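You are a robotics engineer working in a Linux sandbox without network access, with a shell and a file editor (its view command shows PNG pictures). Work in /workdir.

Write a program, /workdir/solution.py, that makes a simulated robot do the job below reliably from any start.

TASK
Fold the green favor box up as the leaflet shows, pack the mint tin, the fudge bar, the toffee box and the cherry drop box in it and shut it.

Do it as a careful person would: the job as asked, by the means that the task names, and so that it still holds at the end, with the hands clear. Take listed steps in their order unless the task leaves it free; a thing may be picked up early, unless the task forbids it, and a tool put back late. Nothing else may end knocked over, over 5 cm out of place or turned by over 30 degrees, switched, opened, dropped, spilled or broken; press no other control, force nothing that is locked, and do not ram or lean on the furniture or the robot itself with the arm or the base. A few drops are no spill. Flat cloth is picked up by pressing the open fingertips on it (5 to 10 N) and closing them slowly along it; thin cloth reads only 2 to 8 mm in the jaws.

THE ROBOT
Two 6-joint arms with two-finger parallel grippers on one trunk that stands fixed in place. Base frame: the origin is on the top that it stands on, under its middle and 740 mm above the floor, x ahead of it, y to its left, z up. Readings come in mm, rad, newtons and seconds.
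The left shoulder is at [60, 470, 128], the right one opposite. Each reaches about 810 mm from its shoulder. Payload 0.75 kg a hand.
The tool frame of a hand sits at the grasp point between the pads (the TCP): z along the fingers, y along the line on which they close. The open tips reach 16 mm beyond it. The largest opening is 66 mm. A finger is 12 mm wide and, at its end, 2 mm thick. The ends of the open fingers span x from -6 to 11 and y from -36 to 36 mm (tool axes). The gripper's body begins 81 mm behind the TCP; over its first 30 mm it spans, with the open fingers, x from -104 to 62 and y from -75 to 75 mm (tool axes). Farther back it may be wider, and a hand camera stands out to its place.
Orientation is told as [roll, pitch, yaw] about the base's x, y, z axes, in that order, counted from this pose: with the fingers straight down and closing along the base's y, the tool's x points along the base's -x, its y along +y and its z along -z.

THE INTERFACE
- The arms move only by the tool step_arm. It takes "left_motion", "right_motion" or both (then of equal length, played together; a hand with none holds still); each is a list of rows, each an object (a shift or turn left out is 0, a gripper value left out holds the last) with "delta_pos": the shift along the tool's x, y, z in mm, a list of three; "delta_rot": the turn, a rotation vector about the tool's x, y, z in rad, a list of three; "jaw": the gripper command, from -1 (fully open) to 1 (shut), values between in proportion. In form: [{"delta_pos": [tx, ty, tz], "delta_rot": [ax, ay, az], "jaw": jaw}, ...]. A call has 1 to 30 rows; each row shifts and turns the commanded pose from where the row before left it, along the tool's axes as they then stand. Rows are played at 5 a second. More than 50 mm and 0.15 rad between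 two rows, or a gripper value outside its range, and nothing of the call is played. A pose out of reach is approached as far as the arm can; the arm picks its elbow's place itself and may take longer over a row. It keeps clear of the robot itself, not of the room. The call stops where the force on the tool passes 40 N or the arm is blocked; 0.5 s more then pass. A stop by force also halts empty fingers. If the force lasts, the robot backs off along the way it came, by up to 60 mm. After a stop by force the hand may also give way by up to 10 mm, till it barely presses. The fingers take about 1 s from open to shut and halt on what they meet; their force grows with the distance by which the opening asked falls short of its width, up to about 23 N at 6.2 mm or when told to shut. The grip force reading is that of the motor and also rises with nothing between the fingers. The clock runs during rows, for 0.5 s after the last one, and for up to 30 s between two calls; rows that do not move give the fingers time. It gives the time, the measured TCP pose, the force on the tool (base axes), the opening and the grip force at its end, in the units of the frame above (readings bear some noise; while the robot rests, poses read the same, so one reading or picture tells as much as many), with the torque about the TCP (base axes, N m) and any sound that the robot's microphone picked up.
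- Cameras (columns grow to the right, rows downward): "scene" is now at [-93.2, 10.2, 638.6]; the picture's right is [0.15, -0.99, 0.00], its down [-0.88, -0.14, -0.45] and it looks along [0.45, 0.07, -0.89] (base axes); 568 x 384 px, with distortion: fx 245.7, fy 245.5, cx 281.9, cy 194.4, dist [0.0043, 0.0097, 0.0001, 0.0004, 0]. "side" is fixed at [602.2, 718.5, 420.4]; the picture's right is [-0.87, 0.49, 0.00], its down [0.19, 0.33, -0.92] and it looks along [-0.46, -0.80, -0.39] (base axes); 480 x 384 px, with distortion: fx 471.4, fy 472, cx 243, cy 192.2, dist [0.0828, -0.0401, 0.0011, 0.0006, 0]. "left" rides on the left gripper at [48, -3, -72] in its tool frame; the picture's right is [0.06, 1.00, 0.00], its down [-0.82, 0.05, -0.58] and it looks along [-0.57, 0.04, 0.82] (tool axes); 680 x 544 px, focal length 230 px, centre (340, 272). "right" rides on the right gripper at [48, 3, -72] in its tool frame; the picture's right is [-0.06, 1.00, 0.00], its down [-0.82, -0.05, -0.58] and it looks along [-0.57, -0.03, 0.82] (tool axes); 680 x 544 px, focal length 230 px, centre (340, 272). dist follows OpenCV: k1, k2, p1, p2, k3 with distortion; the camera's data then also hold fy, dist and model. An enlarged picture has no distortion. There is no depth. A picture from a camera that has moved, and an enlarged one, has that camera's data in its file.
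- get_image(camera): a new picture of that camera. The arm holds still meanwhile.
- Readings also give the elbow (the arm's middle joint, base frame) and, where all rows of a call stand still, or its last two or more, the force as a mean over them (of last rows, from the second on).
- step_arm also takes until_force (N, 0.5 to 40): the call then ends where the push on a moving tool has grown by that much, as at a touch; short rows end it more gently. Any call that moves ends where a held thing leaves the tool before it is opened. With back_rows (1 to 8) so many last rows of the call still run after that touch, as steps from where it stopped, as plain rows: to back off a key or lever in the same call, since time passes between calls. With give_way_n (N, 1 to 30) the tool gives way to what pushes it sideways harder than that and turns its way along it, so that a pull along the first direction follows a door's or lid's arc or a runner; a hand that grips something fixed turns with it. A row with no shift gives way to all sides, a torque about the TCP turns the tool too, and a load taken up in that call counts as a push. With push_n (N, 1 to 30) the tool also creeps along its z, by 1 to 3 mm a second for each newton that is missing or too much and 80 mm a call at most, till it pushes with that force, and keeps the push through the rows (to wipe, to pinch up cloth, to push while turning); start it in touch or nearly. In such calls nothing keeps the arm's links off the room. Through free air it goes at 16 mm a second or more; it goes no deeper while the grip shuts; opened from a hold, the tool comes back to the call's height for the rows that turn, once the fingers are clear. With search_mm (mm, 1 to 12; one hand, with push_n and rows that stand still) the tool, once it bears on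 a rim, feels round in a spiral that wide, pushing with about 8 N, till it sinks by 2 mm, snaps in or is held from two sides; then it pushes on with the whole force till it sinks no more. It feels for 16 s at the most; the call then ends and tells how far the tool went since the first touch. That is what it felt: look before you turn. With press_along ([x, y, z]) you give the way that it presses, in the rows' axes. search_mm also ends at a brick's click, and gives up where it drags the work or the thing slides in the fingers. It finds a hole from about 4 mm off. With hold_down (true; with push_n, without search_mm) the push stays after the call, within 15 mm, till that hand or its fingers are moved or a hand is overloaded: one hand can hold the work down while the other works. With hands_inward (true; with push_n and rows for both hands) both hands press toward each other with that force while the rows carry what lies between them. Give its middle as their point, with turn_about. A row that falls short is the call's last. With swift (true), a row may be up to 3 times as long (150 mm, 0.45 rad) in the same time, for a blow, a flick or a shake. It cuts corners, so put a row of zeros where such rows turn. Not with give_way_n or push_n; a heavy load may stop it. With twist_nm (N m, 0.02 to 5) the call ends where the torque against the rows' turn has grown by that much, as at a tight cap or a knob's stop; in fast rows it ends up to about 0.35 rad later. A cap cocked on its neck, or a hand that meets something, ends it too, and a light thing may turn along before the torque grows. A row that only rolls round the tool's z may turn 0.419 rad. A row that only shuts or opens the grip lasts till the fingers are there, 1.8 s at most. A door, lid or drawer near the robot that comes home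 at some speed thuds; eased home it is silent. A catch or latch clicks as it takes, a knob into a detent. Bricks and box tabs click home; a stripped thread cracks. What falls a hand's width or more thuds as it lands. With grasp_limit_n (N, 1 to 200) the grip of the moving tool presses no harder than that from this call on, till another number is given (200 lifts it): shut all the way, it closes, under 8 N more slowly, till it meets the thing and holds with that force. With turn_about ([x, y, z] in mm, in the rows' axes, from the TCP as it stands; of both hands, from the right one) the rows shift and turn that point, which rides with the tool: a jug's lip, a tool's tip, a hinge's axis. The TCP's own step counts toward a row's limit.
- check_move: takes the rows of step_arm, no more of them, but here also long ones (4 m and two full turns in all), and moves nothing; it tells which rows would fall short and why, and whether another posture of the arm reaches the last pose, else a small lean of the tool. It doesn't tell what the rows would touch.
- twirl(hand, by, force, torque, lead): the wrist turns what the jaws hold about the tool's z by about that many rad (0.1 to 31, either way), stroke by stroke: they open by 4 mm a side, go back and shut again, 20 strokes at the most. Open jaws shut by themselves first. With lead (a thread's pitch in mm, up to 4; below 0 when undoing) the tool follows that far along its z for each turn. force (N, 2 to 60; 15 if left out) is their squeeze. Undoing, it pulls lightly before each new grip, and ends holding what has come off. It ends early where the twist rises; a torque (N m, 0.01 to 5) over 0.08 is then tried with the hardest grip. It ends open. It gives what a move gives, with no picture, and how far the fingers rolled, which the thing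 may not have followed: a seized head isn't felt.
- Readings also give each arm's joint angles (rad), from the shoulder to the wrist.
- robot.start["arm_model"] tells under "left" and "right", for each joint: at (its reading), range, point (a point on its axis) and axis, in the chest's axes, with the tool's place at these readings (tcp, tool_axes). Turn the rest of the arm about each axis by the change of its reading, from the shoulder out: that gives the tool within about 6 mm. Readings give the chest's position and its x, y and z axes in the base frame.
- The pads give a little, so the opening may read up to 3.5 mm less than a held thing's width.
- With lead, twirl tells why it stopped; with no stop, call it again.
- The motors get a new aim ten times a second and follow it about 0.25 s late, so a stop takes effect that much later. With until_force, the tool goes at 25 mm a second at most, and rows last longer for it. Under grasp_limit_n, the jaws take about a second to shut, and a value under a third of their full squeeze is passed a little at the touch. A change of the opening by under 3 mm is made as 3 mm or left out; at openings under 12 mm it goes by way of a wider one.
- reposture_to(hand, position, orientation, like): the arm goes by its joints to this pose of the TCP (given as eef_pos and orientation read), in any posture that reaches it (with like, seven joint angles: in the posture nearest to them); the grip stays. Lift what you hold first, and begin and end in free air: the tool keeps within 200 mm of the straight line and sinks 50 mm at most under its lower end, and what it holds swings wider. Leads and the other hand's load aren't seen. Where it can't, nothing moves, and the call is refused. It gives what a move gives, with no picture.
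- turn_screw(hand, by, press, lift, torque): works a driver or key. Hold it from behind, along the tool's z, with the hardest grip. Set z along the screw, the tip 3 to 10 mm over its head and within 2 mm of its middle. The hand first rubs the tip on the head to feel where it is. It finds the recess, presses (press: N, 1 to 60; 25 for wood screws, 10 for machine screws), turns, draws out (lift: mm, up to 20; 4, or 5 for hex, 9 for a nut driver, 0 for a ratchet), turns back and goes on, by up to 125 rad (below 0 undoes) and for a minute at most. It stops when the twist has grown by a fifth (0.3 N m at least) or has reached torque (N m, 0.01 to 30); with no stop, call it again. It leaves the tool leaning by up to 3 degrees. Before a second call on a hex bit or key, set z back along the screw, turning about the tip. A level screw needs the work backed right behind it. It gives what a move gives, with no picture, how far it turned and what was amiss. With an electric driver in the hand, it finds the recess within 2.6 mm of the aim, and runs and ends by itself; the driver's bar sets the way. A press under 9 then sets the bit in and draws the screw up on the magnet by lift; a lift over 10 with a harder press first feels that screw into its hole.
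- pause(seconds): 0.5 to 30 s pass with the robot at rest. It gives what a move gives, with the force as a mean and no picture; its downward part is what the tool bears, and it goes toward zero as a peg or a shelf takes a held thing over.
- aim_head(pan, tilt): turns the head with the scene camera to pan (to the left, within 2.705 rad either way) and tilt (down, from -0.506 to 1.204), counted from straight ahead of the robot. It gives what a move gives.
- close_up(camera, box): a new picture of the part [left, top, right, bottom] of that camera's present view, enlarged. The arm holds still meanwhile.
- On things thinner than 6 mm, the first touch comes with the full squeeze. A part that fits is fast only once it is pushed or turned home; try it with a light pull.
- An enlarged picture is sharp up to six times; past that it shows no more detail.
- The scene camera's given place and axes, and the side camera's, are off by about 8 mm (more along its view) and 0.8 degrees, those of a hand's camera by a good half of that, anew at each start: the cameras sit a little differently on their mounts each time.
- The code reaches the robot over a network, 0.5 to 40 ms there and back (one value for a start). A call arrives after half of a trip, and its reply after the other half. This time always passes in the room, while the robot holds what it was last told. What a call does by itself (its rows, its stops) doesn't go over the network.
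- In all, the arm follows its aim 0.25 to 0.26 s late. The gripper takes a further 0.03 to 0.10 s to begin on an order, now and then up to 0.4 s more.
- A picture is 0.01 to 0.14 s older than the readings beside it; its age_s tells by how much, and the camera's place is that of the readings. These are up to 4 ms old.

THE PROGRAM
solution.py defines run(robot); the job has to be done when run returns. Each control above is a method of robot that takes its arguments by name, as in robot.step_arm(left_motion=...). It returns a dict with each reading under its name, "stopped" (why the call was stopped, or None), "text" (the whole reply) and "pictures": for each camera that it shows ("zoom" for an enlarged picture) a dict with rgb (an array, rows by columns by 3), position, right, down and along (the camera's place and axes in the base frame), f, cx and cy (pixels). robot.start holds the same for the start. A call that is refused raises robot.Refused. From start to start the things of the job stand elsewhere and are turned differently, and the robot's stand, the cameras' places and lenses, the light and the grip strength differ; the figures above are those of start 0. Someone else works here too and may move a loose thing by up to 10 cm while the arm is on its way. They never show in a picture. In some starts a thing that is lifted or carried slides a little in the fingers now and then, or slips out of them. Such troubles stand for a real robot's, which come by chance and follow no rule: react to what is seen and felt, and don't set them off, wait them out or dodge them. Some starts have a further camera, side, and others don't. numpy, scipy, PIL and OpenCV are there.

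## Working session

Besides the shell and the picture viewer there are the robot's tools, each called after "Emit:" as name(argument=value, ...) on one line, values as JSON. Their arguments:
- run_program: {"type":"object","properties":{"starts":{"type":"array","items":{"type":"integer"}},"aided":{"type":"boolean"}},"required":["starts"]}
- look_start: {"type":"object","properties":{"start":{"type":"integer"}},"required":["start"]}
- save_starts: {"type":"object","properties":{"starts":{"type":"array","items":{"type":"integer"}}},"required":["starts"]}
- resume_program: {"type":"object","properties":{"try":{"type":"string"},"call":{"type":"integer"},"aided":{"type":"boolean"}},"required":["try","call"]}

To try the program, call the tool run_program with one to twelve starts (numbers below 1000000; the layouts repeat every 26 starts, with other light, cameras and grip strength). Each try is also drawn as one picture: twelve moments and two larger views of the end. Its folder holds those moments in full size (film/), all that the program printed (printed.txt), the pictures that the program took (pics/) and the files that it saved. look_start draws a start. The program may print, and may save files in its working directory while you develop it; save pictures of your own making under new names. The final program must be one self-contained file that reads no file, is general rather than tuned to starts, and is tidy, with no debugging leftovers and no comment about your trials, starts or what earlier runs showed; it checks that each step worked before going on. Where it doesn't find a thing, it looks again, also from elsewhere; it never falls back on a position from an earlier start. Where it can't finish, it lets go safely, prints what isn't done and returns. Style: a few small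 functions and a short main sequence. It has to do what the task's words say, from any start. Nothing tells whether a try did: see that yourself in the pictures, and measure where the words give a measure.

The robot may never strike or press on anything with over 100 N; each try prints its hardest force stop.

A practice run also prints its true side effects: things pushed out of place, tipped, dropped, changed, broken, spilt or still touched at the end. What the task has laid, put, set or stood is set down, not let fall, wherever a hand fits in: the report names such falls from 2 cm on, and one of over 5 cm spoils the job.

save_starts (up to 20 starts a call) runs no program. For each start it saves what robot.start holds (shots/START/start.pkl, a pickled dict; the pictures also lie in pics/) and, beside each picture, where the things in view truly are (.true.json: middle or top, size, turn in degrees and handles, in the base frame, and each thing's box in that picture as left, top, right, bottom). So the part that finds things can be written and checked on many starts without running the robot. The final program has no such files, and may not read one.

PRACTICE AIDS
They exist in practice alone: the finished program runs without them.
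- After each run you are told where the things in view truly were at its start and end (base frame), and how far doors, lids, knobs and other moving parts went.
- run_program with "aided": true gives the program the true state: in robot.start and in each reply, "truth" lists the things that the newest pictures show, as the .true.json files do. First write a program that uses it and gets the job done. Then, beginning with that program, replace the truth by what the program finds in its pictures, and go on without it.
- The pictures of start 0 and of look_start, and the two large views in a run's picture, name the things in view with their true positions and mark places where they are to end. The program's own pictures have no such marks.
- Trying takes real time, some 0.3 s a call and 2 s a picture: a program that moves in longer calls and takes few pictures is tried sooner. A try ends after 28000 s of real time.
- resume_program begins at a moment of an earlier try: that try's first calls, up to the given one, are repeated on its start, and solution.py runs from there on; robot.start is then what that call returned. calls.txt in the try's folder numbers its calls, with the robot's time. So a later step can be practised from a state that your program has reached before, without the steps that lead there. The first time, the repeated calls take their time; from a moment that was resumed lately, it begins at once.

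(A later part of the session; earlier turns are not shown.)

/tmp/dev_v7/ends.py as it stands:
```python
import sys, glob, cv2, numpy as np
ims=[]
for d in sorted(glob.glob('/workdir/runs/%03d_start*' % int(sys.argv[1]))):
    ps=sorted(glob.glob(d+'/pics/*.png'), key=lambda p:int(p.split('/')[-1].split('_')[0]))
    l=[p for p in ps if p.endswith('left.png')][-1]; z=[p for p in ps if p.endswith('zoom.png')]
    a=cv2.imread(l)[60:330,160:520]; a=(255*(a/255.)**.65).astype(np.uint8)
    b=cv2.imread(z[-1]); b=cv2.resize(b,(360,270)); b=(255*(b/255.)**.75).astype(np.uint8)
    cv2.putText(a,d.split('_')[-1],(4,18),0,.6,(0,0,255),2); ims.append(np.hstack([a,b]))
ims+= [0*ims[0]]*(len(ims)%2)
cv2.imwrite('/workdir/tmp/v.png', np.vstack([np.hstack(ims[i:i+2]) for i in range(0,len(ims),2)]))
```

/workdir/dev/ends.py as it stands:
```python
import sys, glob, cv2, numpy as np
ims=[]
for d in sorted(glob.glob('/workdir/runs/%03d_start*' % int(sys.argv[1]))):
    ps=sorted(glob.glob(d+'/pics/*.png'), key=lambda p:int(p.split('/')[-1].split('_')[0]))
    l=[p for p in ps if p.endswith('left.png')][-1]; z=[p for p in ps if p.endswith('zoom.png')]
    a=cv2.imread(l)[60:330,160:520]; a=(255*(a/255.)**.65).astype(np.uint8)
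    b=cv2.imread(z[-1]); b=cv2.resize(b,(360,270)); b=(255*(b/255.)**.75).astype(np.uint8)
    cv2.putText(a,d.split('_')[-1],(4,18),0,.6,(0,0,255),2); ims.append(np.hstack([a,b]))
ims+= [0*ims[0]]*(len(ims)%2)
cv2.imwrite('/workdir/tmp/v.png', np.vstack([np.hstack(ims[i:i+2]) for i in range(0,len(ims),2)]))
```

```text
truly, parts that move: green favor box left front ear turns from 90 (shut) to 0 (open) degrees: -0 at the start, -36 to 151.6 on the way, 89.5 at the end; green favor box right front ear turns from 90 (shut) to 0 (open) degrees: -0 at the start, -36 to 154.6 on the way, 89.5 at the end; green favor box left inner wall turns from 90 (shut) to 0 (open) degrees: 0 at the start, 0 to 110 on the way, 88.7 at the end; green favor box left wall top turns from 90 (shut) to 0 (open) degrees: 0 at the start, 0 to 99 on the way, 90.5 at the end; green favor box left outer wall turns from 90 (shut) to 0 (open) degrees: -0 at the start, -0 to 90.5 on the way, 89.5 at the end; green favor box right wall top turns from 90 (shut) to 0 (open) degrees: 0 at the start, 0 to 99 on the way, 89.8 at the end; green favor box right outer wall turns from 90 (shut) to 0 (open) degrees: -0 at the start, -0 to 90.5 on the way, 89.5 at the end; green favor box right inner wall turns from 90 (shut) to 0 (open) degrees: 0 at the start, 0 to 109.7 on the way, 89.4 at the end
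Trouble: the mint tin had to be drawn clear first
The box is folded, packed and shut.

start 282288: the program ran to its end; ended at 829 s after 562 calls; force stops 0; side effects: none; picture: runs/093_start282288/film.png
truly, at the start (base frame, mm): green favor box middle [222.0, -74.0, 2.0], turned 74.0 degrees; mint tin middle [228.0, -429.0, 9.0], turned 20.0 degrees; green favor box inside top [218.0, -73.0, 3.0], turned 74.0 degrees; fudge bar middle [77.0, -267.0, 9.0], turned -157.0 degrees; toffee box middle [188.0, 369.0, 9.0], turned -25.0 degrees; cherry drop box middle [167.0, 226.0, 9.0], turned -78.0 degrees; green favor box right front ear middle [329.0, 13.0, 2.0], turned to -0.0 degrees (shut 90.0, open 0.0); green favor box right inner wall middle [271.0, 98.0, 2.0], turned to 0.0 degrees (shut 90.0, open 0.0); green favor box right wall top middle [263.0, 70.0, 2.0], turned to 0.0 degrees (shut 90.0, open 0.0); green favor box right outer wall middle [255.0, 41.0, 2.0], turned to -0.0 degrees (shut 90.0, open 0.0); green favor box left front ear middle [267.0, -205.0, 2.0], turned to -0.0 degrees (shut 90.0, open 0.0); green favor box right back ear middle [177.0, 56.0, 2.0], turned to 0.0 degrees (shut 90.0, open 0.0); green favor box front wall middle [299.0, -96.0, 2.0], turned to 0.0 degrees (shut 90.0, open 0.0); green favor box left outer wall middle [189.0, -190.0, 2.0], turned to -0.0 degrees (shut 90.0, open 0.0); green favor box left wall top middle [181.0, -219.0, 2.0], turned to 0.0 degrees (shut 90.0, open 0.0); green favor box left inner wall middle [173.0, -247.0, 2.0], turned to 0.0 degrees (shut 90.0, open 0.0)
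truly, at the end (base frame, mm): green favor box middle [234.0, -4.0, 2.0], turned -97.0 degrees; mint tin middle [261.0, -51.0, 12.0], turned 83.0 degrees; green favor box inside top [238.0, -4.0, 3.0], turned -97.0 degrees; fudge bar middle [274.0, 30.0, 12.0], turned -97.0 degrees; toffee box middle [229.0, 36.0, 12.0], turned -97.0 degrees; cherry drop box middle [219.0, -40.0, 12.0], turned -97.0 degrees; green favor box right wall top middle [224.0, -94.0, 55.0], turned to 91.1 degrees (shut 90.0, open 0.0); green favor box left wall top middle [245.0, 86.0, 55.0], turned to 89.5 degrees (shut 90.0, open 0.0); green favor box right back ear middle [253.0, -97.0, 26.0], turned to 89.5 degrees (shut 90.0, open 0.0); green favor box right outer wall middle [223.0, -97.0, 28.0], turned to 89.5 degrees (shut 90.0, open 0.0); green favor box left outer wall middle [245.0, 89.0, 28.0], turned to 89.5 degrees (shut 90.0, open 0.0); green favor box left back ear middle [275.0, 82.0, 26.0], turned to 89.5 degrees (shut 90.0, open 0.0); green favor box right lid wing middle [224.0, -86.0, 34.0], turned to 88.7 degrees (shut 90.0, open 0.0); green favor box right inner wall middle [224.0, -90.0, 28.0], turned to 88.2 degrees (shut 90.0, open 0.0); green favor box left inner wall middle [245.0, 82.0, 29.0], turned to 89.8 degrees (shut 90.0, open 0.0); green favor box left lid wing middle [244.0, 78.0, 34.0], turned to 88.7 degrees (shut 90.0, open 0.0)
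truly, parts that move: green favor box right front ear turns from 90 (shut) to 0 (open) degrees: -0 at the start, -37.5 to 156.4 on the way, 89.5 at the end; green favor box right inner wall turns from 90 (shut) to 0 (open) degrees: 0 at the start, 0 to 109.6 on the way, 88.2 at the end; green favor box right wall top turns from 90 (shut) to 0 (open) degrees: 0 at the start, 0 to 99.1 on the way, 91.1 at the end; green favor box right outer wall turns from 90 (shut) to 0 (open) degrees: -0 at the start, -0 to 90.5 on the way, 89.5 at the end; green favor box left front ear turns from 90 (shut) to 0 (open) degrees: -0 at the start, -37.5 to 151.7 on the way, 89.5 at the end; green favor box right back ear turns from 90 (shut) to 0 (open) degrees: 0 at the start, -68.6 to 152 on the way, 89.5 at the end; green favor box front wall turns from 90 (shut) to 0 (open) degrees: 0 at the start, 0 to 149.1 on the way, 89 at the end; green favor box left outer wall turns from 90 (shut) to 0 (open) degrees: -0 at the start, -0 to 90.5 on the way, 89.5 at the end
Trouble: the toffee box had to be drawn clear first
Trouble: the mint tin had to be drawn clear first
The box is folded, packed and shut.

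start 308512: the program ran to its end; ended at 822 s after 519 calls; force stops 0; side effects: none; picture: runs/093_start308512/film.png
truly, at the start (base frame, mm): green favor box middle [155.0, 23.0, 2.0], turned 79.0 degrees; mint tin middle [296.0, -265.0, 9.0], turned 15.0 degrees; green favor box inside top [151.0, 23.0, 3.0], turned 79.0 degrees; fudge bar middle [122.0, -277.0, 9.0], turned 32.0 degrees; toffee box middle [193.0, 320.0, 9.0], turned 40.0 degrees; cherry drop box middle [71.0, 288.0, 9.0], turned 70.0 degrees; green favor box left front ear middle [211.0, -104.0, 2.0], turned to -0.0 degrees (shut 90.0, open 0.0); green favor box front wall middle [234.0, 7.0, 2.0], turned to 0.0 degrees (shut 90.0, open 0.0); green favor box right front ear middle [255.0, 119.0, 2.0], turned to -0.0 degrees (shut 90.0, open 0.0); green favor box left outer wall middle [132.0, -95.0, 2.0], turned to -0.0 degrees (shut 90.0, open 0.0); green favor box left wall top middle [127.0, -124.0, 2.0], turned to 0.0 degrees (shut 90.0, open 0.0); green favor box left inner wall middle [121.0, -153.0, 2.0], turned to 0.0 degrees (shut 90.0, open 0.0); green favor box right inner wall middle [190.0, 199.0, 2.0], turned to 0.0 degrees (shut 90.0, open 0.0); green favor box right wall top middle [184.0, 170.0, 2.0], turned to 0.0 degrees (shut 90.0, open 0.0); green favor box right outer wall middle [178.0, 140.0, 2.0], turned to -0.0 degrees (shut 90.0, open 0.0); green favor box right back ear middle [99.0, 149.0, 2.0], turned to 0.0 degrees (shut 90.0, open 0.0)
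truly, at the end (base frame, mm): green favor box middle [239.0, 1.0, 2.0], turned -91.0 degrees; mint tin middle [270.0, -42.0, 12.0], turned 89.0 degrees; green favor box inside top [243.0, 0.0, 3.0], turned -91.0 degrees; fudge bar middle [274.0, 35.0, 12.0], turned 89.0 degrees; toffee box middle [229.0, 43.0, 12.0], turned 90.0 degrees; cherry drop box middle [226.0, -37.0, 12.0], turned 90.0 degrees; green favor box left wall top middle [240.0, 91.0, 54.0], turned to 91.2 degrees (shut 90.0, open 0.0); green favor box right wall top middle [237.0, -90.0, 55.0], turned to 89.9 degrees (shut 90.0, open 0.0); green favor box left back ear middle [270.0, 90.0, 26.0], turned to 89.5 degrees (shut 90.0, open 0.0); green favor box left outer wall middle [240.0, 94.0, 28.0], turned to 89.5 degrees (shut 90.0, open 0.0); green favor box right back ear middle [267.0, -90.0, 26.0], turned to 89.5 degrees (shut 90.0, open 0.0); green favor box right outer wall middle [237.0, -93.0, 28.0], turned to 89.5 degrees (shut 90.0, open 0.0); green favor box left inner wall middle [240.0, 87.0, 28.0], turned to 88.1 degrees (shut 90.0, open 0.0); green favor box left lid wing middle [240.0, 83.0, 33.0], turned to 88.7 degrees (shut 90.0, open 0.0); green favor box right inner wall middle [237.0, -86.0, 29.0], turned to 89.4 degrees (shut 90.0, open 0.0); green favor box right lid wing middle [237.0, -82.0, 33.0], turned to 88.8 degrees (shut 90.0, open 0.0)
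truly, parts that move: green favor box left front ear turns from 90 (shut) to 0 (open) degrees: -0 at the start, -34.1 to 153.2 on the way, 89.5 at the end; green favor box front wall turns from 90 (shut) to 0 (open) degrees: 0 at the start, 0 to 148.2 on the way, 89 at the end; green favor box right front ear turns from 90 (shut) to 0 (open) degrees: -0 at the start, -34.1 to 153.9 on the way, 89.5 at the end; green favor box left outer wall turns from 90 (shut) to 0 (open) degrees: -0 at the start, -0 to 90.5 on the way, 89.5 at the end; green favor box left wall top turns from 90 (shut) to 0 (open) degrees: 0 at the start, 0 to 98.9 on the way, 91.2 at the end; green favor box left inner wall turns from 90 (shut) to 0 (open) degrees: 0 at the start, 0 to 109.6 on the way, 88.1 at the end; green favor box right inner wall turns from 90 (shut) to 0 (open) degrees: 0 at the start, 0 to 109.9 on the way, 89.4 at the end; green favor box right wall top turns from 90 (shut) to 0 (open) degrees: 0 at the start, 0 to 98.9 on the way, 89.9 at the end
Trouble: the fudge bar is not where it was
Trouble: the fudge bar had to be drawn clear first
The box is folded, packed and shut.

start 376780: the program ran to its end; ended at 748 s after 485 calls; force stops 0; side effects: none; picture: runs/093_start376780/film.png
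truly, at the start (base frame, mm): green favor box middle [171.0, -24.0, 2.0], turned 108.0 degrees; mint tin middle [301.0, -195.0, 9.0], turned 86.0 degrees; green favor box inside top [167.0, -25.0, 3.0], turned 108.0 degrees; fudge bar middle [280.0, -336.0, 9.0], turned -74.0 degrees; toffee box middle [115.0, 266.0, 9.0], turned 100.0 degrees; cherry drop box middle [-1.0, 216.0, 9.0], turned -46.0 degrees; green favor box right front ear middle [211.0, 109.0, 2.0], turned to -0.0 degrees (shut 90.0, open 0.0); green favor box front wall middle [247.0, 1.0, 2.0], turned to -0.0 degrees (shut 90.0, open 0.0); green favor box left inner wall middle [226.0, -194.0, 2.0], turned to 0.0 degrees (shut 90.0, open 0.0); green favor box left wall top middle [217.0, -166.0, 2.0], turned to 0.0 degrees (shut 90.0, open 0.0); green favor box left front ear middle [281.0, -107.0, 2.0], turned to -0.0 degrees (shut 90.0, open 0.0); green favor box left outer wall middle [208.0, -138.0, 2.0], turned to -0.0 degrees (shut 90.0, open 0.0); green favor box right outer wall middle [133.0, 90.0, 2.0], turned to 0.0 degrees (shut 90.0, open 0.0); green favor box right wall top middle [124.0, 119.0, 2.0], turned to 0.0 degrees (shut 90.0, open 0.0); green favor box left back ear middle [131.0, -156.0, 2.0], turned to 0.0 degrees (shut 90.0, open 0.0); green favor box right inner wall middle [115.0, 147.0, 2.0], turned to 0.0 degrees (shut 90.0, open 0.0)
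truly, at the end (base frame, mm): green favor box middle [239.0, -4.0, 2.0], turned -94.0 degrees; mint tin middle [268.0, -50.0, 12.0], turned 86.0 degrees; green favor box inside top [243.0, -5.0, 3.0], turned -94.0 degrees; fudge bar middle [276.0, 29.0, 12.0], turned -94.0 degrees; toffee box middle [233.0, 40.0, 12.0], turned 87.0 degrees; cherry drop box middle [225.0, -44.0, 12.0], turned -93.0 degrees; green favor box right wall top middle [233.0, -94.0, 55.0], turned to 88.4 degrees (shut 90.0, open 0.0); green favor box left wall top middle [245.0, 86.0, 54.0], turned to 91.3 degrees (shut 90.0, open 0.0); green favor box right back ear middle [262.0, -96.0, 26.0], turned to 89.5 degrees (shut 90.0, open 0.0); green favor box right outer wall middle [232.0, -98.0, 28.0], turned to 89.5 degrees (shut 90.0, open 0.0); green favor box left outer wall middle [245.0, 89.0, 28.0], turned to 89.5 degrees (shut 90.0, open 0.0); green favor box left back ear middle [275.0, 83.0, 26.0], turned to 89.5 degrees (shut 90.0, open 0.0); green favor box right inner wall middle [233.0, -91.0, 29.0], turned to 90.8 degrees (shut 90.0, open 0.0); green favor box right lid wing middle [233.0, -87.0, 34.0], turned to 88.8 degrees (shut 90.0, open 0.0); green favor box left inner wall middle [245.0, 82.0, 28.0], turned to 87.9 degrees (shut 90.0, open 0.0); green favor box left lid wing middle [244.0, 78.0, 34.0], turned to 88.7 degrees (shut 90.0, open 0.0)
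truly, parts that move: green favor box right front ear turns from 90 (shut) to 0 (open) degrees: -0 at the start, -33.3 to 153.3 on the way, 89.5 at the end; green favor box front wall turns from 90 (shut) to 0 (open) degrees: -0 at the start, -0 to 148.1 on the way, 89 at the end; green favor box left inner wall turns from 90 (shut) to 0 (open) degrees: 0 at the start, 0 to 109.2 on the way, 87.9 at the end; green favor box left wall top turns from 90 (shut) to 0 (open) degrees: 0 at the start, 0 to 99.2 on the way, 91.3 at the end; green favor box left front ear turns from 90 (shut) to 0 (open) degrees: -0 at the start, -33.3 to 153.5 on the way, 89.5 at the end; green favor box left outer wall turns from 90 (shut) to 0 (open) degrees: -0 at the start, -0 to 90.5 on the way, 89.5 at the end; green favor box right outer wall turns from 90 (shut) to 0 (open) degrees: 0 at the start, 0 to 90.5 on the way, 89.5 at the end; green favor box right wall top turns from 90 (shut) to 0 (open) degrees: 0 at the start, 0 to 98.3 on the way, 88.4 at the end
The box is folded, packed and shut.

start 308347: the program ran to its end; ended at 791 s after 522 calls; force stops 0; side effects: none; picture: runs/093_start308347/film.png
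truly, at the start (base frame, mm): green favor box middle [226.0, -41.0, 2.0], turned 56.0 degrees; mint tin middle [203.0, -439.0, 9.0], turned -61.0 degrees; green favor box inside top [223.0, -39.0, 3.0], turned 56.0 degrees; fudge bar middle [126.0, -285.0, 9.0], turned 114.0 degrees; toffee box middle [197.0, 299.0, 9.0], turned -112.0 degrees; cherry drop box middle [301.0, 239.0, 9.0], turned -131.0 degrees; green favor box right front ear middle [356.0, 8.0, 2.0], turned to -0.0 degrees (shut 90.0, open 0.0); green favor box right outer wall middle [294.0, 58.0, 2.0], turned to -0.0 degrees (shut 90.0, open 0.0); green favor box right wall top middle [311.0, 83.0, 2.0], turned to 0.0 degrees (shut 90.0, open 0.0); green favor box right inner wall middle [327.0, 107.0, 2.0], turned to 0.0 degrees (shut 90.0, open 0.0); green favor box left front ear middle [228.0, -179.0, 2.0], turned to -0.0 degrees (shut 90.0, open 0.0); green favor box front wall middle [293.0, -86.0, 2.0], turned to 0.0 degrees (shut 90.0, open 0.0); green favor box right back ear middle [225.0, 98.0, 2.0], turned to 0.0 degrees (shut 90.0, open 0.0); green favor box back wall middle [160.0, 5.0, 2.0], turned to -0.0 degrees (shut 90.0, open 0.0); green favor box left outer wall middle [159.0, -140.0, 2.0], turned to -0.0 degrees (shut 90.0, open 0.0); green favor box left wall top middle [142.0, -165.0, 2.0], turned to 0.0 degrees (shut 90.0, open 0.0)
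truly, at the end (base frame, mm): green favor box middle [233.0, -1.0, 2.0], turned -93.0 degrees; mint tin middle [263.0, -46.0, 12.0], turned -93.0 degrees; green favor box inside top [237.0, -2.0, 3.0], turned -93.0 degrees; fudge bar middle [270.0, 33.0, 12.0], turned 87.0 degrees; toffee box middle [227.0, 40.0, 12.0], turned -92.0 degrees; cherry drop box middle [219.0, -37.0, 12.0], turned -93.0 degrees; green favor box left wall top middle [238.0, 89.0, 55.0], turned to 90.1 degrees (shut 90.0, open 0.0); green favor box right wall top middle [228.0, -91.0, 55.0], turned to 89.0 degrees (shut 90.0, open 0.0); green favor box left outer wall middle [238.0, 92.0, 28.0], turned to 89.5 degrees (shut 90.0, open 0.0); green favor box left back ear middle [268.0, 87.0, 26.0], turned to 89.5 degrees (shut 90.0, open 0.0); green favor box right back ear middle [258.0, -93.0, 26.0], turned to 89.5 degrees (shut 90.0, open 0.0); green favor box right outer wall middle [228.0, -95.0, 28.0], turned to 89.5 degrees (shut 90.0, open 0.0); green favor box left inner wall middle [238.0, 85.0, 29.0], turned to 89.1 degrees (shut 90.0, open 0.0); green favor box left lid wing middle [237.0, 81.0, 34.0], turned to 88.7 degrees (shut 90.0, open 0.0); green favor box right inner wall middle [228.0, -88.0, 29.0], turned to 90.2 degrees (shut 90.0, open 0.0); green favor box right lid wing middle [228.0, -84.0, 34.0], turned to 88.7 degrees (shut 90.0, open 0.0)
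truly, parts that move: green favor box right front ear turns from 90 (shut) to 0 (open) degrees: -0 at the start, -33.2 to 156.1 on the way, 89.5 at the end; green favor box right outer wall turns from 90 (shut) to 0 (open) degrees: -0 at the start, -0 to 90.5 on the way, 89.5 at the end; green favor box right wall top turns from 90 (shut) to 0 (open) degrees: 0 at the start, 0 to 98.4 on the way, 89 at the end; green favor box right inner wall turns from 90 (shut) to 0 (open) degrees: 0 at the start, 0 to 109.7 on the way, 90.2 at the end; green favor box left front ear turns from 90 (shut) to 0 (open) degrees: -0 at the start, -33.2 to 153.2 on the way, 89.5 at the end; green favor box front wall turns from 90 (shut) to 0 (open) degrees: 0 at the start, 0 to 148 on the way, 89 at the end; green favor box right back ear turns from 90 (shut) to 0 (open) degrees: 0 at the start, -71.1 to 152.7 on the way, 89.5 at the end; green favor box back wall turns from 90 (shut) to 0 (open) degrees: -0 at the start, -0 to 158.7 on the way, 91.4 at the end
Trouble: the mint tin had to be drawn clear first
The box is folded, packed and shut.

start 390510: the program ran to its end; ended at 832 s after 606 calls; force stops 0; side effects: none; picture: runs/093_start390510/film.png
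truly, at the start (base frame, mm): green favor box middle [208.0, -30.0, 2.0], turned 90.0 degrees; mint tin middle [233.0, -315.0, 9.0], turned -48.0 degrees; green favor box inside top [204.0, -30.0, 3.0], turned 90.0 degrees; fudge bar middle [142.0, -334.0, 9.0], turned -105.0 degrees; toffee box middle [117.0, 328.0, 9.0], turned -106.0 degrees; cherry drop box middle [78.0, 213.0, 9.0], turned -122.0 degrees; green favor box right front ear middle [287.0, 84.0, 2.0], turned to -0.0 degrees (shut 90.0, open 0.0); green favor box left front ear middle [288.0, -143.0, 2.0], turned to -0.0 degrees (shut 90.0, open 0.0); green favor box front wall middle [289.0, -29.0, 2.0], turned to 0.0 degrees (shut 90.0, open 0.0); green favor box right outer wall middle [208.0, 90.0, 2.0], turned to -0.0 degrees (shut 90.0, open 0.0); green favor box right wall top middle [207.0, 120.0, 2.0], turned to 0.0 degrees (shut 90.0, open 0.0); green favor box left inner wall middle [210.0, -209.0, 2.0], turned to 0.0 degrees (shut 90.0, open 0.0); green favor box left wall top middle [209.0, -180.0, 2.0], turned to 0.0 degrees (shut 90.0, open 0.0); green favor box right inner wall middle [207.0, 149.0, 2.0], turned to 0.0 degrees (shut 90.0, open 0.0); green favor box left outer wall middle [209.0, -150.0, 2.0], turned to -0.0 degrees (shut 90.0, open 0.0); green favor box right back ear middle [128.0, 83.0, 2.0], turned to 0.0 degrees (shut 90.0, open 0.0)
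truly, at the end (base frame, mm): green favor box middle [245.0, 1.0, 2.0], turned -96.0 degrees; mint tin middle [272.0, -46.0, 12.0], turned -96.0 degrees; green favor box inside top [249.0, 1.0, 3.0], turned -96.0 degrees; fudge bar middle [283.0, 35.0, 12.0], turned -96.0 degrees; toffee box middle [241.0, 47.0, 12.0], turned -95.0 degrees; cherry drop box middle [230.0, -36.0, 12.0], turned -94.0 degrees; green favor box left wall top middle [253.0, 91.0, 54.0], turned to 91.1 degrees (shut 90.0, open 0.0); green favor box right wall top middle [236.0, -89.0, 55.0], turned to 90.1 degrees (shut 90.0, open 0.0); green favor box right back ear middle [266.0, -91.0, 26.0], turned to 89.5 degrees (shut 90.0, open 0.0); green favor box left outer wall middle [254.0, 94.0, 28.0], turned to 89.5 degrees (shut 90.0, open 0.0); green favor box right outer wall middle [236.0, -92.0, 28.0], turned to 89.5 degrees (shut 90.0, open 0.0); green favor box left back ear middle [283.0, 88.0, 26.0], turned to 89.5 degrees (shut 90.0, open 0.0); green favor box left inner wall middle [253.0, 87.0, 28.0], turned to 88.1 degrees (shut 90.0, open 0.0); green favor box right inner wall middle [237.0, -85.0, 29.0], turned to 89.1 degrees (shut 90.0, open 0.0); green favor box left lid wing middle [253.0, 83.0, 33.0], turned to 88.8 degrees (shut 90.0, open 0.0); green favor box right lid wing middle [237.0, -81.0, 33.0], turned to 88.8 degrees (shut 90.0, open 0.0)
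truly, parts that move: green favor box right front ear turns from 90 (shut) to 0 (open) degrees: -0 at the start, -31.7 to 155.3 on the way, 89.5 at the end; green favor box left front ear turns from 90 (shut) to 0 (open) degrees: -0 at the start, -31.7 to 154.6 on the way, 89.5 at the end; green favor box front wall turns from 90 (shut) to 0 (open) degrees: 0 at the start, 0 to 147.7 on the way, 89.2 at the end; green favor box right outer wall turns from 90 (shut) to 0 (open) degrees: -0 at the start, -0 to 90.5 on the way, 89.5 at the end; green favor box right wall top turns from 90 (shut) to 0 (open) degrees: 0 at the start, 0 to 98.6 on the way, 90.1 at the end; green favor box left inner wall turns from 90 (shut) to 0 (open) degrees: 0 at the start, 0 to 100.7 on the way, 88.1 at the end; green favor box left wall top turns from 90 (shut) to 0 (open) degrees: 0 at the start, 0 to 98.6 on the way, 91.1 at the end; green favor box right inner wall turns from 90 (shut) to 0 (open) degrees: 0 at the start, 0 to 107.6 on the way, 89.1 at the end
Trouble: a move was stopped: stopped in row 6 (right hand): the held thing left the tool; the commanded pose is now the measured one
Trouble: the fudge bar had to be drawn clear first
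Trouble: the toffee box had to be drawn clear first
The box is folded, packed and shut.

start 244132: the program ran to its end; ended at 759 s after 506 calls; force stops 0; side effects: none; picture: runs/093_start244132/film.png
truly, at the start (base frame, mm): green favor box middle [190.0, 52.0, 2.0], turned 119.0 degrees; mint tin middle [116.0, -332.0, 9.0], turned -158.0 degrees; green favor box inside top [186.0, 50.0, 3.0], turned 119.0 degrees; fudge bar middle [81.0, -240.0, 9.0], turned 50.0 degrees; toffee box middle [259.0, 279.0, 9.0], turned 176.0 degrees; cherry drop box middle [133.0, 328.0, 9.0], turned 146.0 degrees; green favor box front wall middle [260.0, 91.0, 2.0], turned to 0.0 degrees (shut 90.0, open 0.0); green favor box right front ear middle [204.0, 190.0, 2.0], turned to -0.0 degrees (shut 90.0, open 0.0); green favor box left wall top middle [263.0, -79.0, 2.0], turned to 0.0 degrees (shut 90.0, open 0.0); green favor box left outer wall middle [248.0, -53.0, 2.0], turned to -0.0 degrees (shut 90.0, open 0.0); green favor box left inner wall middle [277.0, -104.0, 2.0], turned to 0.0 degrees (shut 90.0, open 0.0); green favor box left front ear middle [314.0, -8.0, 2.0], turned to -0.0 degrees (shut 90.0, open 0.0); green favor box left back ear middle [176.0, -86.0, 2.0], turned to 0.0 degrees (shut 90.0, open 0.0); green favor box right outer wall middle [131.0, 157.0, 2.0], turned to -0.0 degrees (shut 90.0, open 0.0); green favor box right wall top middle [117.0, 183.0, 2.0], turned to 0.0 degrees (shut 90.0, open 0.0); green favor box right inner wall middle [103.0, 209.0, 2.0], turned to 0.0 degrees (shut 90.0, open 0.0)
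truly, at the end (base frame, mm): green favor box middle [232.0, 2.0, 2.0], turned -93.0 degrees; mint tin middle [262.0, -45.0, 12.0], turned -93.0 degrees; green favor box inside top [236.0, 2.0, 3.0], turned -93.0 degrees; fudge bar middle [269.0, 35.0, 12.0], turned 87.0 degrees; toffee box middle [225.0, 44.0, 12.0], turned -93.0 degrees; cherry drop box middle [220.0, -33.0, 12.0], turned 88.0 degrees; green favor box left wall top middle [237.0, 92.0, 54.0], turned to 91.3 degrees (shut 90.0, open 0.0); green favor box right wall top middle [227.0, -88.0, 54.0], turned to 91.5 degrees (shut 90.0, open 0.0); green favor box left outer wall middle [237.0, 95.0, 28.0], turned to 89.5 degrees (shut 90.0, open 0.0); green favor box left back ear middle [267.0, 90.0, 26.0], turned to 89.5 degrees (shut 90.0, open 0.0); green favor box right back ear middle [257.0, -90.0, 26.0], turned to 89.5 degrees (shut 90.0, open 0.0); green favor box left inner wall middle [237.0, 88.0, 28.0], turned to 87.9 degrees (shut 90.0, open 0.0); green favor box right outer wall middle [227.0, -92.0, 28.0], turned to 89.5 degrees (shut 90.0, open 0.0); green favor box left lid wing middle [237.0, 84.0, 33.0], turned to 88.8 degrees (shut 90.0, open 0.0); green favor box left front ear middle [206.0, 94.0, 27.0], turned to 89.5 degrees (shut 90.0, open 0.0); green favor box right inner wall middle [227.0, -84.0, 28.0], turned to 87.8 degrees (shut 90.0, open 0.0)
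truly, parts that move: green favor box front wall turns from 90 (shut) to 0 (open) degrees: 0 at the start, 0 to 153 on the way, 89.2 at the end; green favor box right front ear turns from 90 (shut) to 0 (open) degrees: -0 at the start, -52.3 to 157.2 on the way, 89.5 at the end; green favor box left wall top turns from 90 (shut) to 0 (open) degrees: 0 at the start, 0 to 98.4 on the way, 91.3 at the end; green favor box left outer wall turns from 90 (shut) to 0 (open) degrees: -0 at the start, -0 to 90.5 on the way, 89.5 at the end; green favor box left inner wall turns from 90 (shut) to 0 (open) degrees: 0 at the start, 0 to 101 on the way, 87.9 at the end; green favor box left front ear turns from 90 (shut) to 0 (open) degrees: -0 at the start, -52.3 to 152.4 on the way, 89.5 at the end; green favor box left back ear turns from 90 (shut) to 0 (open) degrees: 0 at the start, -38.8 to 151.4 on the way, 89.5 at the end; green favor box right outer wall turns from 90 (shut) to 0 (open) degrees: -0 at the start, -0 to 90.5 on the way, 89.5 at the end
Trouble: the mint tin had to be drawn clear first
Trouble: the cherry drop box had to be drawn clear first
The box is folded, packed and shut.

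start 822241: the program ran to its end; ended at 846 s after 552 calls; force stops 0; side effects: none; picture: runs/093_start822241/film.png
truly, at the start (base frame, mm): green favor box middle [273.0, -3.0, 2.0], turned 61.0 degrees; mint tin middle [213.0, -304.0, 9.0], turned -89.0 degrees; green favor box inside top [270.0, -1.0, 3.0], turned 61.0 degrees; fudge bar middle [79.0, -283.0, 9.0], turned -53.0 degrees; toffee box middle [243.0, 235.0, 9.0], turned -169.0 degrees; cherry drop box middle [35.0, 307.0, 9.0], turned -125.0 degrees; green favor box right outer wall middle [332.0, 101.0, 2.0], turned to -0.0 degrees (shut 90.0, open 0.0); green favor box left front ear middle [286.0, -141.0, 2.0], turned to -0.0 degrees (shut 90.0, open 0.0); green favor box right wall top middle [346.0, 127.0, 2.0], turned to 0.0 degrees (shut 90.0, open 0.0); green favor box right inner wall middle [361.0, 153.0, 2.0], turned to 0.0 degrees (shut 90.0, open 0.0); green favor box right front ear middle [398.0, 57.0, 2.0], turned to -0.0 degrees (shut 90.0, open 0.0); green favor box right back ear middle [260.0, 134.0, 2.0], turned to 0.0 degrees (shut 90.0, open 0.0); green favor box front wall middle [343.0, -42.0, 2.0], turned to 0.0 degrees (shut 90.0, open 0.0); green favor box left outer wall middle [214.0, -108.0, 2.0], turned to -0.0 degrees (shut 90.0, open 0.0); green favor box back wall middle [203.0, 36.0, 2.0], turned to -0.0 degrees (shut 90.0, open 0.0); green favor box left wall top middle [200.0, -134.0, 2.0], turned to 0.0 degrees (shut 90.0, open 0.0)
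truly, at the end (base frame, mm): green favor box middle [241.0, -7.0, 2.0], turned -93.0 degrees; mint tin middle [271.0, -51.0, 12.0], turned -93.0 degrees; green favor box inside top [245.0, -8.0, 3.0], turned -93.0 degrees; fudge bar middle [278.0, 26.0, 12.0], turned -93.0 degrees; toffee box middle [233.0, 35.0, 12.0], turned -93.0 degrees; cherry drop box middle [227.0, -45.0, 12.0], turned -92.0 degrees; green favor box right wall top middle [236.0, -97.0, 55.0], turned to 89.6 degrees (shut 90.0, open 0.0); green favor box left wall top middle [247.0, 83.0, 55.0], turned to 90.0 degrees (shut 90.0, open 0.0); green favor box right back ear middle [265.0, -99.0, 26.0], turned to 89.5 degrees (shut 90.0, open 0.0); green favor box right outer wall middle [235.0, -101.0, 28.0], turned to 89.5 degrees (shut 90.0, open 0.0); green favor box right inner wall middle [236.0, -94.0, 29.0], turned to 89.6 degrees (shut 90.0, open 0.0); green favor box right lid wing middle [236.0, -90.0, 33.0], turned to 88.8 degrees (shut 90.0, open 0.0); green favor box left outer wall middle [247.0, 86.0, 28.0], turned to 89.5 degrees (shut 90.0, open 0.0); green favor box left back ear middle [276.0, 81.0, 26.0], turned to 89.5 degrees (shut 90.0, open 0.0); green favor box left inner wall middle [246.0, 79.0, 29.0], turned to 89.2 degrees (shut 90.0, open 0.0); green favor box left lid wing middle [246.0, 75.0, 33.0], turned to 88.8 degrees (shut 90.0, open 0.0)
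truly, parts that move: green favor box right outer wall turns from 90 (shut) to 0 (open) degrees: -0 at the start, -0 to 90.5 on the way, 89.5 at the end; green favor box left front ear turns from 90 (shut) to 0 (open) degrees: -0 at the start, -28 to 152.3 on the way, 89.5 at the end; green favor box right wall top turns from 90 (shut) to 0 (open) degrees: 0 at the start, 0 to 99.1 on the way, 89.6 at the end; green favor box right inner wall turns from 90 (shut) to 0 (open) degrees: 0 at the start, 0 to 109.9 on the way, 89.6 at the end; green favor box right front ear turns from 90 (shut) to 0 (open) degrees: -0 at the start, -28 to 152.6 on the way, 89.5 at the end; green favor box right back ear turns from 90 (shut) to 0 (open) degrees: 0 at the start, -73.1 to 153.3 on the way, 89.5 at the end; green favor box front wall turns from 90 (shut) to 0 (open) degrees: 0 at the start, 0 to 146.9 on the way, 89.1 at the end; green favor box left outer wall turns from 90 (shut) to 0 (open) degrees: -0 at the start, -0 to 90.5 on the way, 89.5 at the end
Trouble: the toffee box is not where it was
Trouble: the toffee box is not where it was
Trouble: the cherry drop box had to be drawn clear first
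The box is folded, packed and shut.

start 14193: the program ran to its end; ended at 759 s after 489 calls; force stops 0; side effects: none; picture: runs/093_start14193/film.png
truly, at the start (base frame, mm): green favor box middle [212.0, 28.0, 2.0], turned 61.0 degrees; mint tin middle [13.0, -240.0, 9.0], turned -44.0 degrees; green favor box inside top [209.0, 30.0, 3.0], turned 61.0 degrees; fudge bar middle [330.0, -248.0, 9.0], turned 132.0 degrees; toffee box middle [280.0, 373.0, 9.0], turned 145.0 degrees; cherry drop box middle [172.0, 253.0, 9.0], turned -110.0 degrees; green favor box left front ear middle [227.0, -109.0, 2.0], turned to -0.0 degrees (shut 90.0, open 0.0); green favor box front wall middle [283.0, -10.0, 2.0], turned to 0.0 degrees (shut 90.0, open 0.0); green favor box right inner wall middle [298.0, 185.0, 2.0], turned to 0.0 degrees (shut 90.0, open 0.0); green favor box right wall top middle [284.0, 160.0, 2.0], turned to 0.0 degrees (shut 90.0, open 0.0); green favor box right outer wall middle [270.0, 133.0, 2.0], turned to -0.0 degrees (shut 90.0, open 0.0); green favor box left outer wall middle [154.0, -77.0, 2.0], turned to -0.0 degrees (shut 90.0, open 0.0); green favor box left wall top middle [140.0, -103.0, 2.0], turned to 0.0 degrees (shut 90.0, open 0.0); green favor box right front ear middle [336.0, 90.0, 2.0], turned to -0.0 degrees (shut 90.0, open 0.0); green favor box right back ear middle [197.0, 166.0, 2.0], turned to 0.0 degrees (shut 90.0, open 0.0); green favor box left inner wall middle [126.0, -129.0, 2.0], turned to 0.0 degrees (shut 90.0, open 0.0)
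truly, at the end (base frame, mm): green favor box middle [237.0, 0.0, 2.0], turned -94.0 degrees; mint tin middle [266.0, -47.0, 12.0], turned -94.0 degrees; green favor box inside top [241.0, 0.0, 3.0], turned -94.0 degrees; fudge bar middle [275.0, 35.0, 12.0], turned 86.0 degrees; toffee box middle [232.0, 43.0, 12.0], turned 87.0 degrees; cherry drop box middle [223.0, -37.0, 12.0], turned -94.0 degrees; green favor box left wall top middle [244.0, 90.0, 55.0], turned to 90.0 degrees (shut 90.0, open 0.0); green favor box right wall top middle [230.0, -90.0, 55.0], turned to 90.7 degrees (shut 90.0, open 0.0); green favor box left outer wall middle [244.0, 94.0, 28.0], turned to 89.5 degrees (shut 90.0, open 0.0); green favor box right back ear middle [260.0, -92.0, 26.0], turned to 89.5 degrees (shut 90.0, open 0.0); green favor box left back ear middle [274.0, 88.0, 26.0], turned to 89.5 degrees (shut 90.0, open 0.0); green favor box right outer wall middle [230.0, -93.0, 28.0], turned to 89.5 degrees (shut 90.0, open 0.0); green favor box left inner wall middle [243.0, 87.0, 29.0], turned to 89.3 degrees (shut 90.0, open 0.0); green favor box left lid wing middle [243.0, 83.0, 33.0], turned to 88.8 degrees (shut 90.0, open 0.0); green favor box left front ear middle [213.0, 92.0, 27.0], turned to 89.5 degrees (shut 90.0, open 0.0); green favor box right inner wall middle [231.0, -86.0, 28.0], turned to 88.6 degrees (shut 90.0, open 0.0)
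truly, parts that move: green favor box left front ear turns from 90 (shut) to 0 (open) degrees: -0 at the start, -29.7 to 154.1 on the way, 89.5 at the end; green favor box front wall turns from 90 (shut) to 0 (open) degrees: 0 at the start, -0.1 to 147.2 on the way, 89.2 at the end; green favor box right inner wall turns from 90 (shut) to 0 (open) degrees: 0 at the start, 0 to 110.1 on the way, 88.6 at the end; green favor box right wall top turns from 90 (shut) to 0 (open) degrees: 0 at the start, 0 to 98.4 on the way, 90.7 at the end; green favor box right outer wall turns from 90 (shut) to 0 (open) degrees: -0 at the start, -0 to 90.5 on the way, 89.5 at the end; green favor box left outer wall turns from 90 (shut) to 0 (open) degrees: -0 at the start, -0 to 90.5 on the way, 89.5 at the end; green favor box left wall top turns from 90 (shut) to 0 (open) degrees: 0 at the start, 0 to 99.2 on the way, 90 at the end; green favor box right front ear turns from 90 (shut) to 0 (open) degrees: -0 at the start, -29.7 to 154.8 on the way, 89.5 at the end
The box is folded, packed and shut.

start 649930: the program ran to its end; ended at 864 s after 598 calls; force stops 0; side effects: none; picture: runs/093_start649930/film.png
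truly, at the start (base frame, mm): green favor box middle [201.0, 6.0, 2.0], turned 121.0 degrees; mint tin middle [87.0, -304.0, 9.0], turned 114.0 degrees; green favor box inside top [197.0, 4.0, 3.0], turned 121.0 degrees; fudge bar middle [207.0, -342.0, 9.0], turned -148.0 degrees; toffee box middle [214.0, 378.0, 9.0], turned -158.0 degrees; cherry drop box middle [81.0, 330.0, 9.0], turned -154.0 degrees; green favor box left inner wall middle [292.0, -148.0, 2.0], turned to 0.0 degrees (shut 90.0, open 0.0); green favor box left wall top middle [277.0, -123.0, 2.0], turned to 0.0 degrees (shut 90.0, open 0.0); green favor box left front ear middle [326.0, -52.0, 2.0], turned to -0.0 degrees (shut 90.0, open 0.0); green favor box left outer wall middle [262.0, -98.0, 2.0], turned to -0.0 degrees (shut 90.0, open 0.0); green favor box left back ear middle [190.0, -132.0, 2.0], turned to 0.0 degrees (shut 90.0, open 0.0); green favor box front wall middle [270.0, 47.0, 2.0], turned to 0.0 degrees (shut 90.0, open 0.0); green favor box back wall middle [131.0, -35.0, 2.0], turned to -0.0 degrees (shut 90.0, open 0.0); green favor box left lid wing middle [114.0, -163.0, 2.0], turned to 0.0 degrees (shut 90.0, open 0.0); green favor box right front ear middle [211.0, 144.0, 2.0], turned to -0.0 degrees (shut 90.0, open 0.0); green favor box lid middle [63.0, -75.0, 2.0], turned to -0.0 degrees (shut 90.0, open 0.0)
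truly, at the end (base frame, mm): green favor box middle [246.0, -5.0, 2.0], turned -95.0 degrees; mint tin middle [274.0, -50.0, 12.0], turned 85.0 degrees; green favor box inside top [250.0, -6.0, 3.0], turned -95.0 degrees; fudge bar middle [282.0, 28.0, 12.0], turned -95.0 degrees; toffee box middle [239.0, 37.0, 12.0], turned -95.0 degrees; cherry drop box middle [231.0, -41.0, 12.0], turned -95.0 degrees; green favor box left wall top middle [253.0, 84.0, 54.0], turned to 91.1 degrees (shut 90.0, open 0.0); green favor box right wall top middle [239.0, -95.0, 55.0], turned to 89.3 degrees (shut 90.0, open 0.0); green favor box right back ear middle [268.0, -98.0, 26.0], turned to 89.5 degrees (shut 90.0, open 0.0); green favor box left outer wall middle [253.0, 88.0, 28.0], turned to 89.5 degrees (shut 90.0, open 0.0); green favor box right outer wall middle [238.0, -99.0, 28.0], turned to 89.5 degrees (shut 90.0, open 0.0); green favor box left back ear middle [283.0, 82.0, 26.0], turned to 89.5 degrees (shut 90.0, open 0.0); green favor box left inner wall middle [253.0, 81.0, 28.0], turned to 88.1 degrees (shut 90.0, open 0.0); green favor box right inner wall middle [239.0, -92.0, 29.0], turned to 90.0 degrees (shut 90.0, open 0.0); green favor box left lid wing middle [253.0, 77.0, 33.0], turned to 88.8 degrees (shut 90.0, open 0.0); green favor box right lid wing middle [239.0, -88.0, 33.0], turned to 88.8 degrees (shut 90.0, open 0.0)
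truly, parts that move: green favor box left inner wall turns from 90 (shut) to 0 (open) degrees: 0 at the start, 0 to 110.1 on the way, 88.1 at the end; green favor box left wall top turns from 90 (shut) to 0 (open) degrees: 0 at the start, 0 to 99.2 on the way, 91.1 at the end; green favor box left front ear turns from 90 (shut) to 0 (open) degrees: -0 at the start, -34.6 to 155.5 on the way, 89.5 at the end; green favor box left outer wall turns from 90 (shut) to 0 (open) degrees: -0 at the start, -0 to 90.5 on the way, 89.5 at the end; green favor box left back ear turns from 90 (shut) to 0 (open) degrees: 0 at the start, -39.6 to 150.8 on the way, 89.5 at the end; green favor box front wall turns from 90 (shut) to 0 (open) degrees: 0 at the start, 0 to 148.4 on the way, 89 at the end; green favor box back wall turns from 90 (shut) to 0 (open) degrees: -0 at the start, -0.8 to 158.6 on the way, 91.4 at the end; green favor box left lid wing turns from 90 (shut) to 0 (open) degrees: 0 at the start, -0.6 to 110.8 on the way, 88.8 at the end
Trouble: the toffee box had to be drawn clear first
Trouble: the mint tin had to be drawn clear first
Trouble: the cherry drop box had to be drawn clear first
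The box is folded, packed and shut.
```

```bash
cd /workdir && python3 dev/ends.py 093; for s in 62524 390510; do ls runs/093_start$s/pics | grep png | tr '\n' ' '; echo; done
```

```text
000_left.png 000_right.png 000_scene.png 000_side.png 002_scene.png 004_scene.png 005_left.png 006_right.png 008_left.png 009_right.png 012_left.png 013_right.png 016_left.png 017_right.png 019_left.png 020_right.png 023_left.png 024_right.png 025_zoom.png 026_scene.png 028_zoom.png 029_zoom.png 034_right.png 036_right.png 043_right.png 058_zoom.png 059_zoom.png 065_zoom.png 068_zoom.png 070_zoom.png 077_zoom.png 083_zoom.png 095_zoom.png 109_zoom.png 147_zoom.png 152_zoom.png 176_zoom.png 196_zoom.png 197_zoom.png 258_zoom.png 274_zoom.png 275_zoom.png 280_right.png 282_right.png 298_zoom.png 299_zoom.png 300_zoom.png 301_zoom.png 306_right.png 310_zoom.png 311_zoom.png 312_zoom.png 313_zoom.png 317_right.png 319_right.png 333_right.png 347_zoom.png 348_zoom.png 349_zoom.png 350_zoom.png 355_right.png 357_right.png 369_right.png 385_zoom.png 386_zoom.png 387_zoom.png 388_zoom.png 392_left.png 394_left.png 408_left.png 416_zoom.png 417_zoom.png 418_zoom.png 419_zoom.png 423_left.png 454_zoom.png 455_zoom.png 456_zoom.png 457_zoom.png 461_left.png 463_left.png 475_left.png 488_zoom.png 489_zoom.png 573_zoom.png 575_left.png 
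000_left.png 000_right.png 000_scene.png 000_side.png 002_scene.png 004_scene.png 005_left.png 006_right.png 008_left.png 009_right.png 012_left.png 013_right.png 016_left.png 017_right.png 019_left.png 020_right.png 023_left.png 024_right.png 025_zoom.png 026_scene.png 028_zoom.png 029_zoom.png 034_left.png 036_left.png 052_left.png 070_right.png 072_right.png 084_right.png 098_zoom.png 099_zoom.png 105_zoom.png 107_zoom.png 110_zoom.png 117_zoom.png 123_zoom.png 135_zoom.png 151_zoom.png 189_zoom.png 194_zoom.png 217_zoom.png 237_zoom.png 238_zoom.png 309_zoom.png 325_zoom.png 326_zoom.png 330_right.png 332_right.png 351_zoom.png 352_zoom.png 353_zoom.png 354_zoom.png 358_right.png 360_right.png 373_right.png 388_zoom.png 389_zoom.png 390_zoom.png 391_zoom.png 395_right.png 425_zoom.png 426_zoom.png 427_zoom.png 428_zoom.png 432_right.png 434_right.png 448_right.png 463_zoom.png 464_zoom.png 465_zoom.png 466_zoom.png 471_left.png 499_zoom.png 500_zoom.png 501_zoom.png 502_zoom.png 506_left.png 508_left.png 524_left.png 536_zoom.png 537_zoom.png 538_zoom.png 539_zoom.png 543_left.png 545_left.png 558_left.png 568_zoom.png 569_zoom.png 654_zoom.png 656_left.png 
```

View /workdir/tmp/v.png

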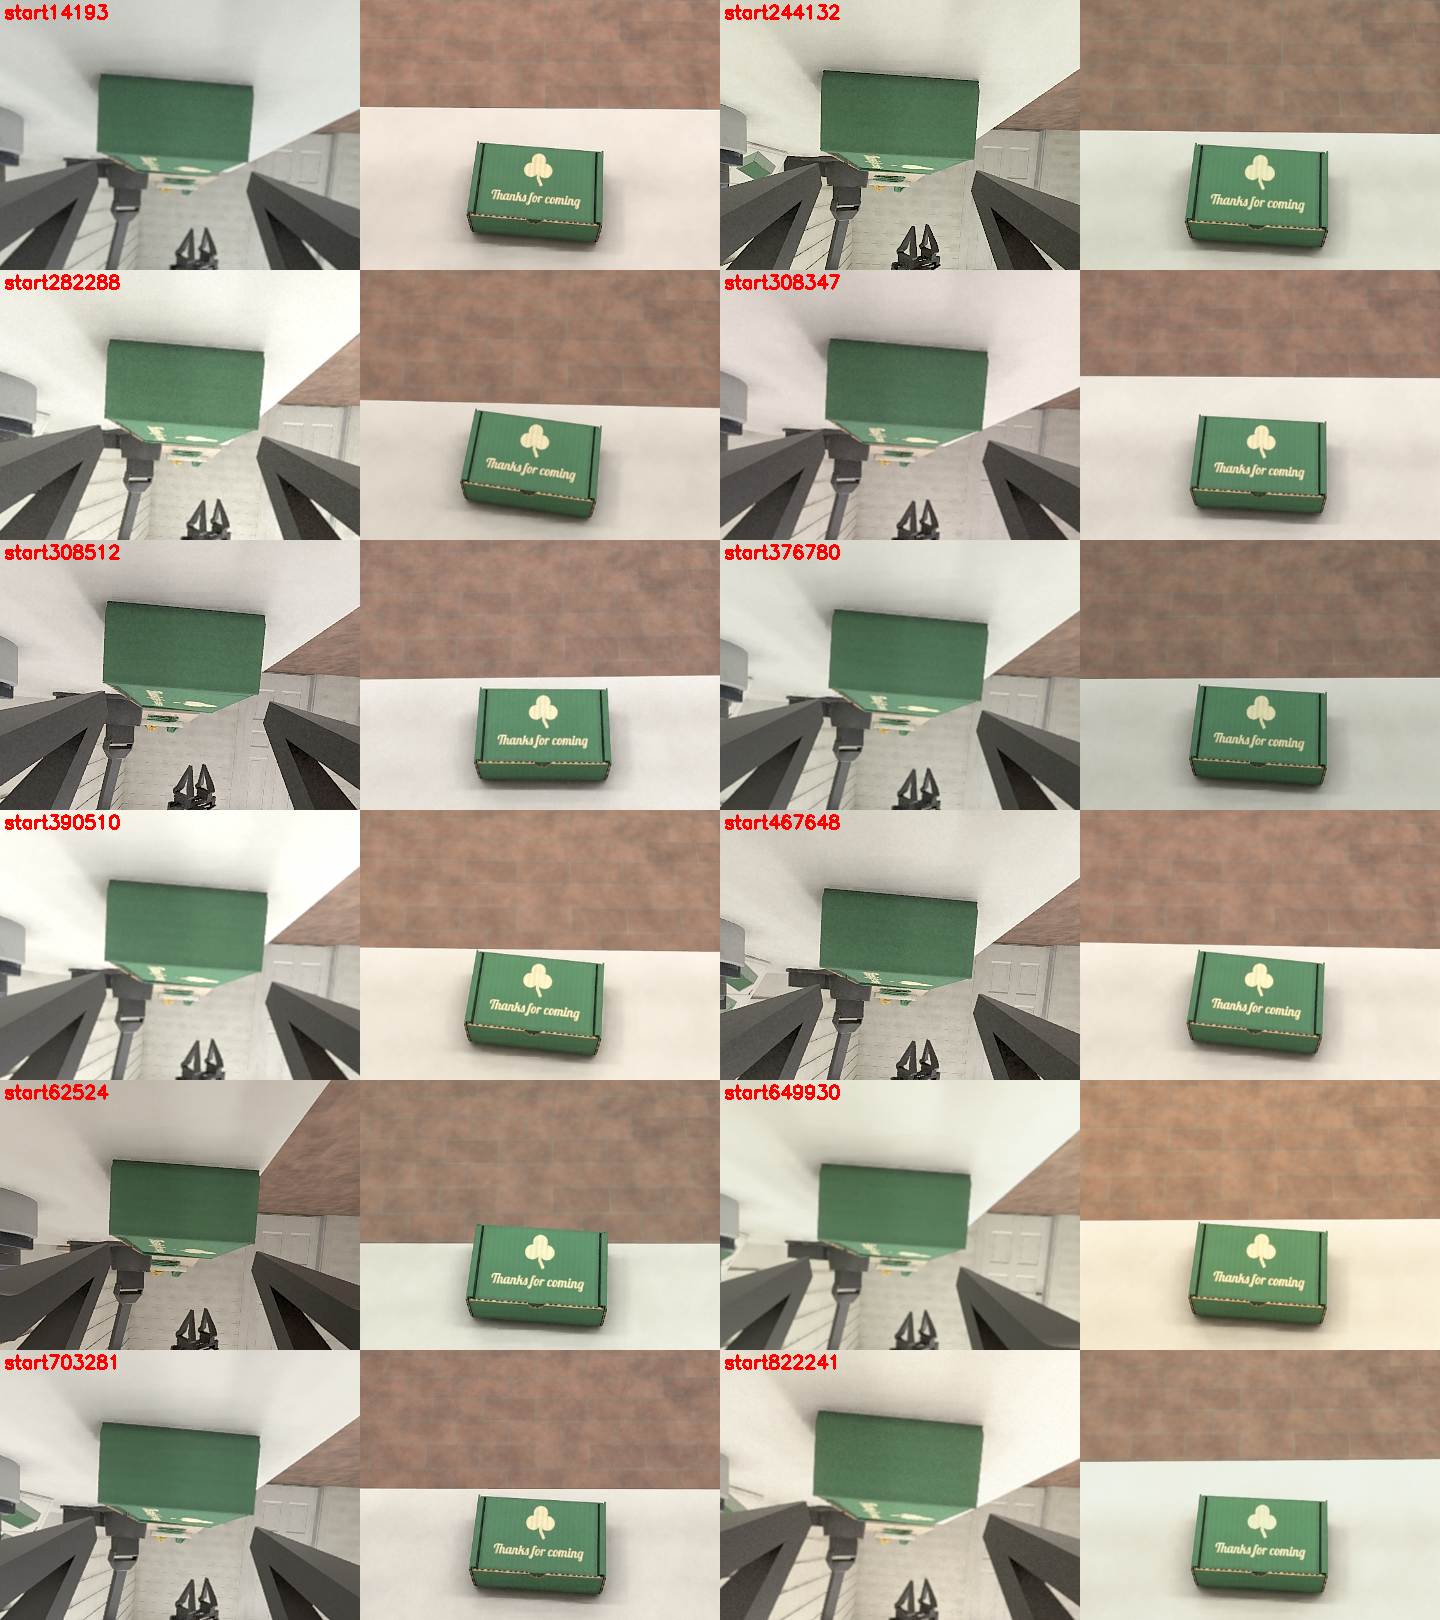

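```bash
cd /workdir && python3 - <<'E'
import cv2, numpy as np
rows=[]
for s,names in (('62524',['275_zoom','282_right','301_zoom','313_zoom']),('390510',['326_zoom','332_right','354_zoom','360_right'])):
    ims=[]
    for n in names:
        a=cv2.resize(cv2.imread(f'/workdir/runs/093_start{s}/pics/{n}.png'),(400,320)); cv2.putText(a,s+' '+n,(4,18),0,.6,(0,0,255),2); ims.append(a)
    rows.append(np.hstack(ims))
cv2.imwrite('/workdir/tmp/w.png',np.vstack(rows))
E
```

```text
(no output)
```

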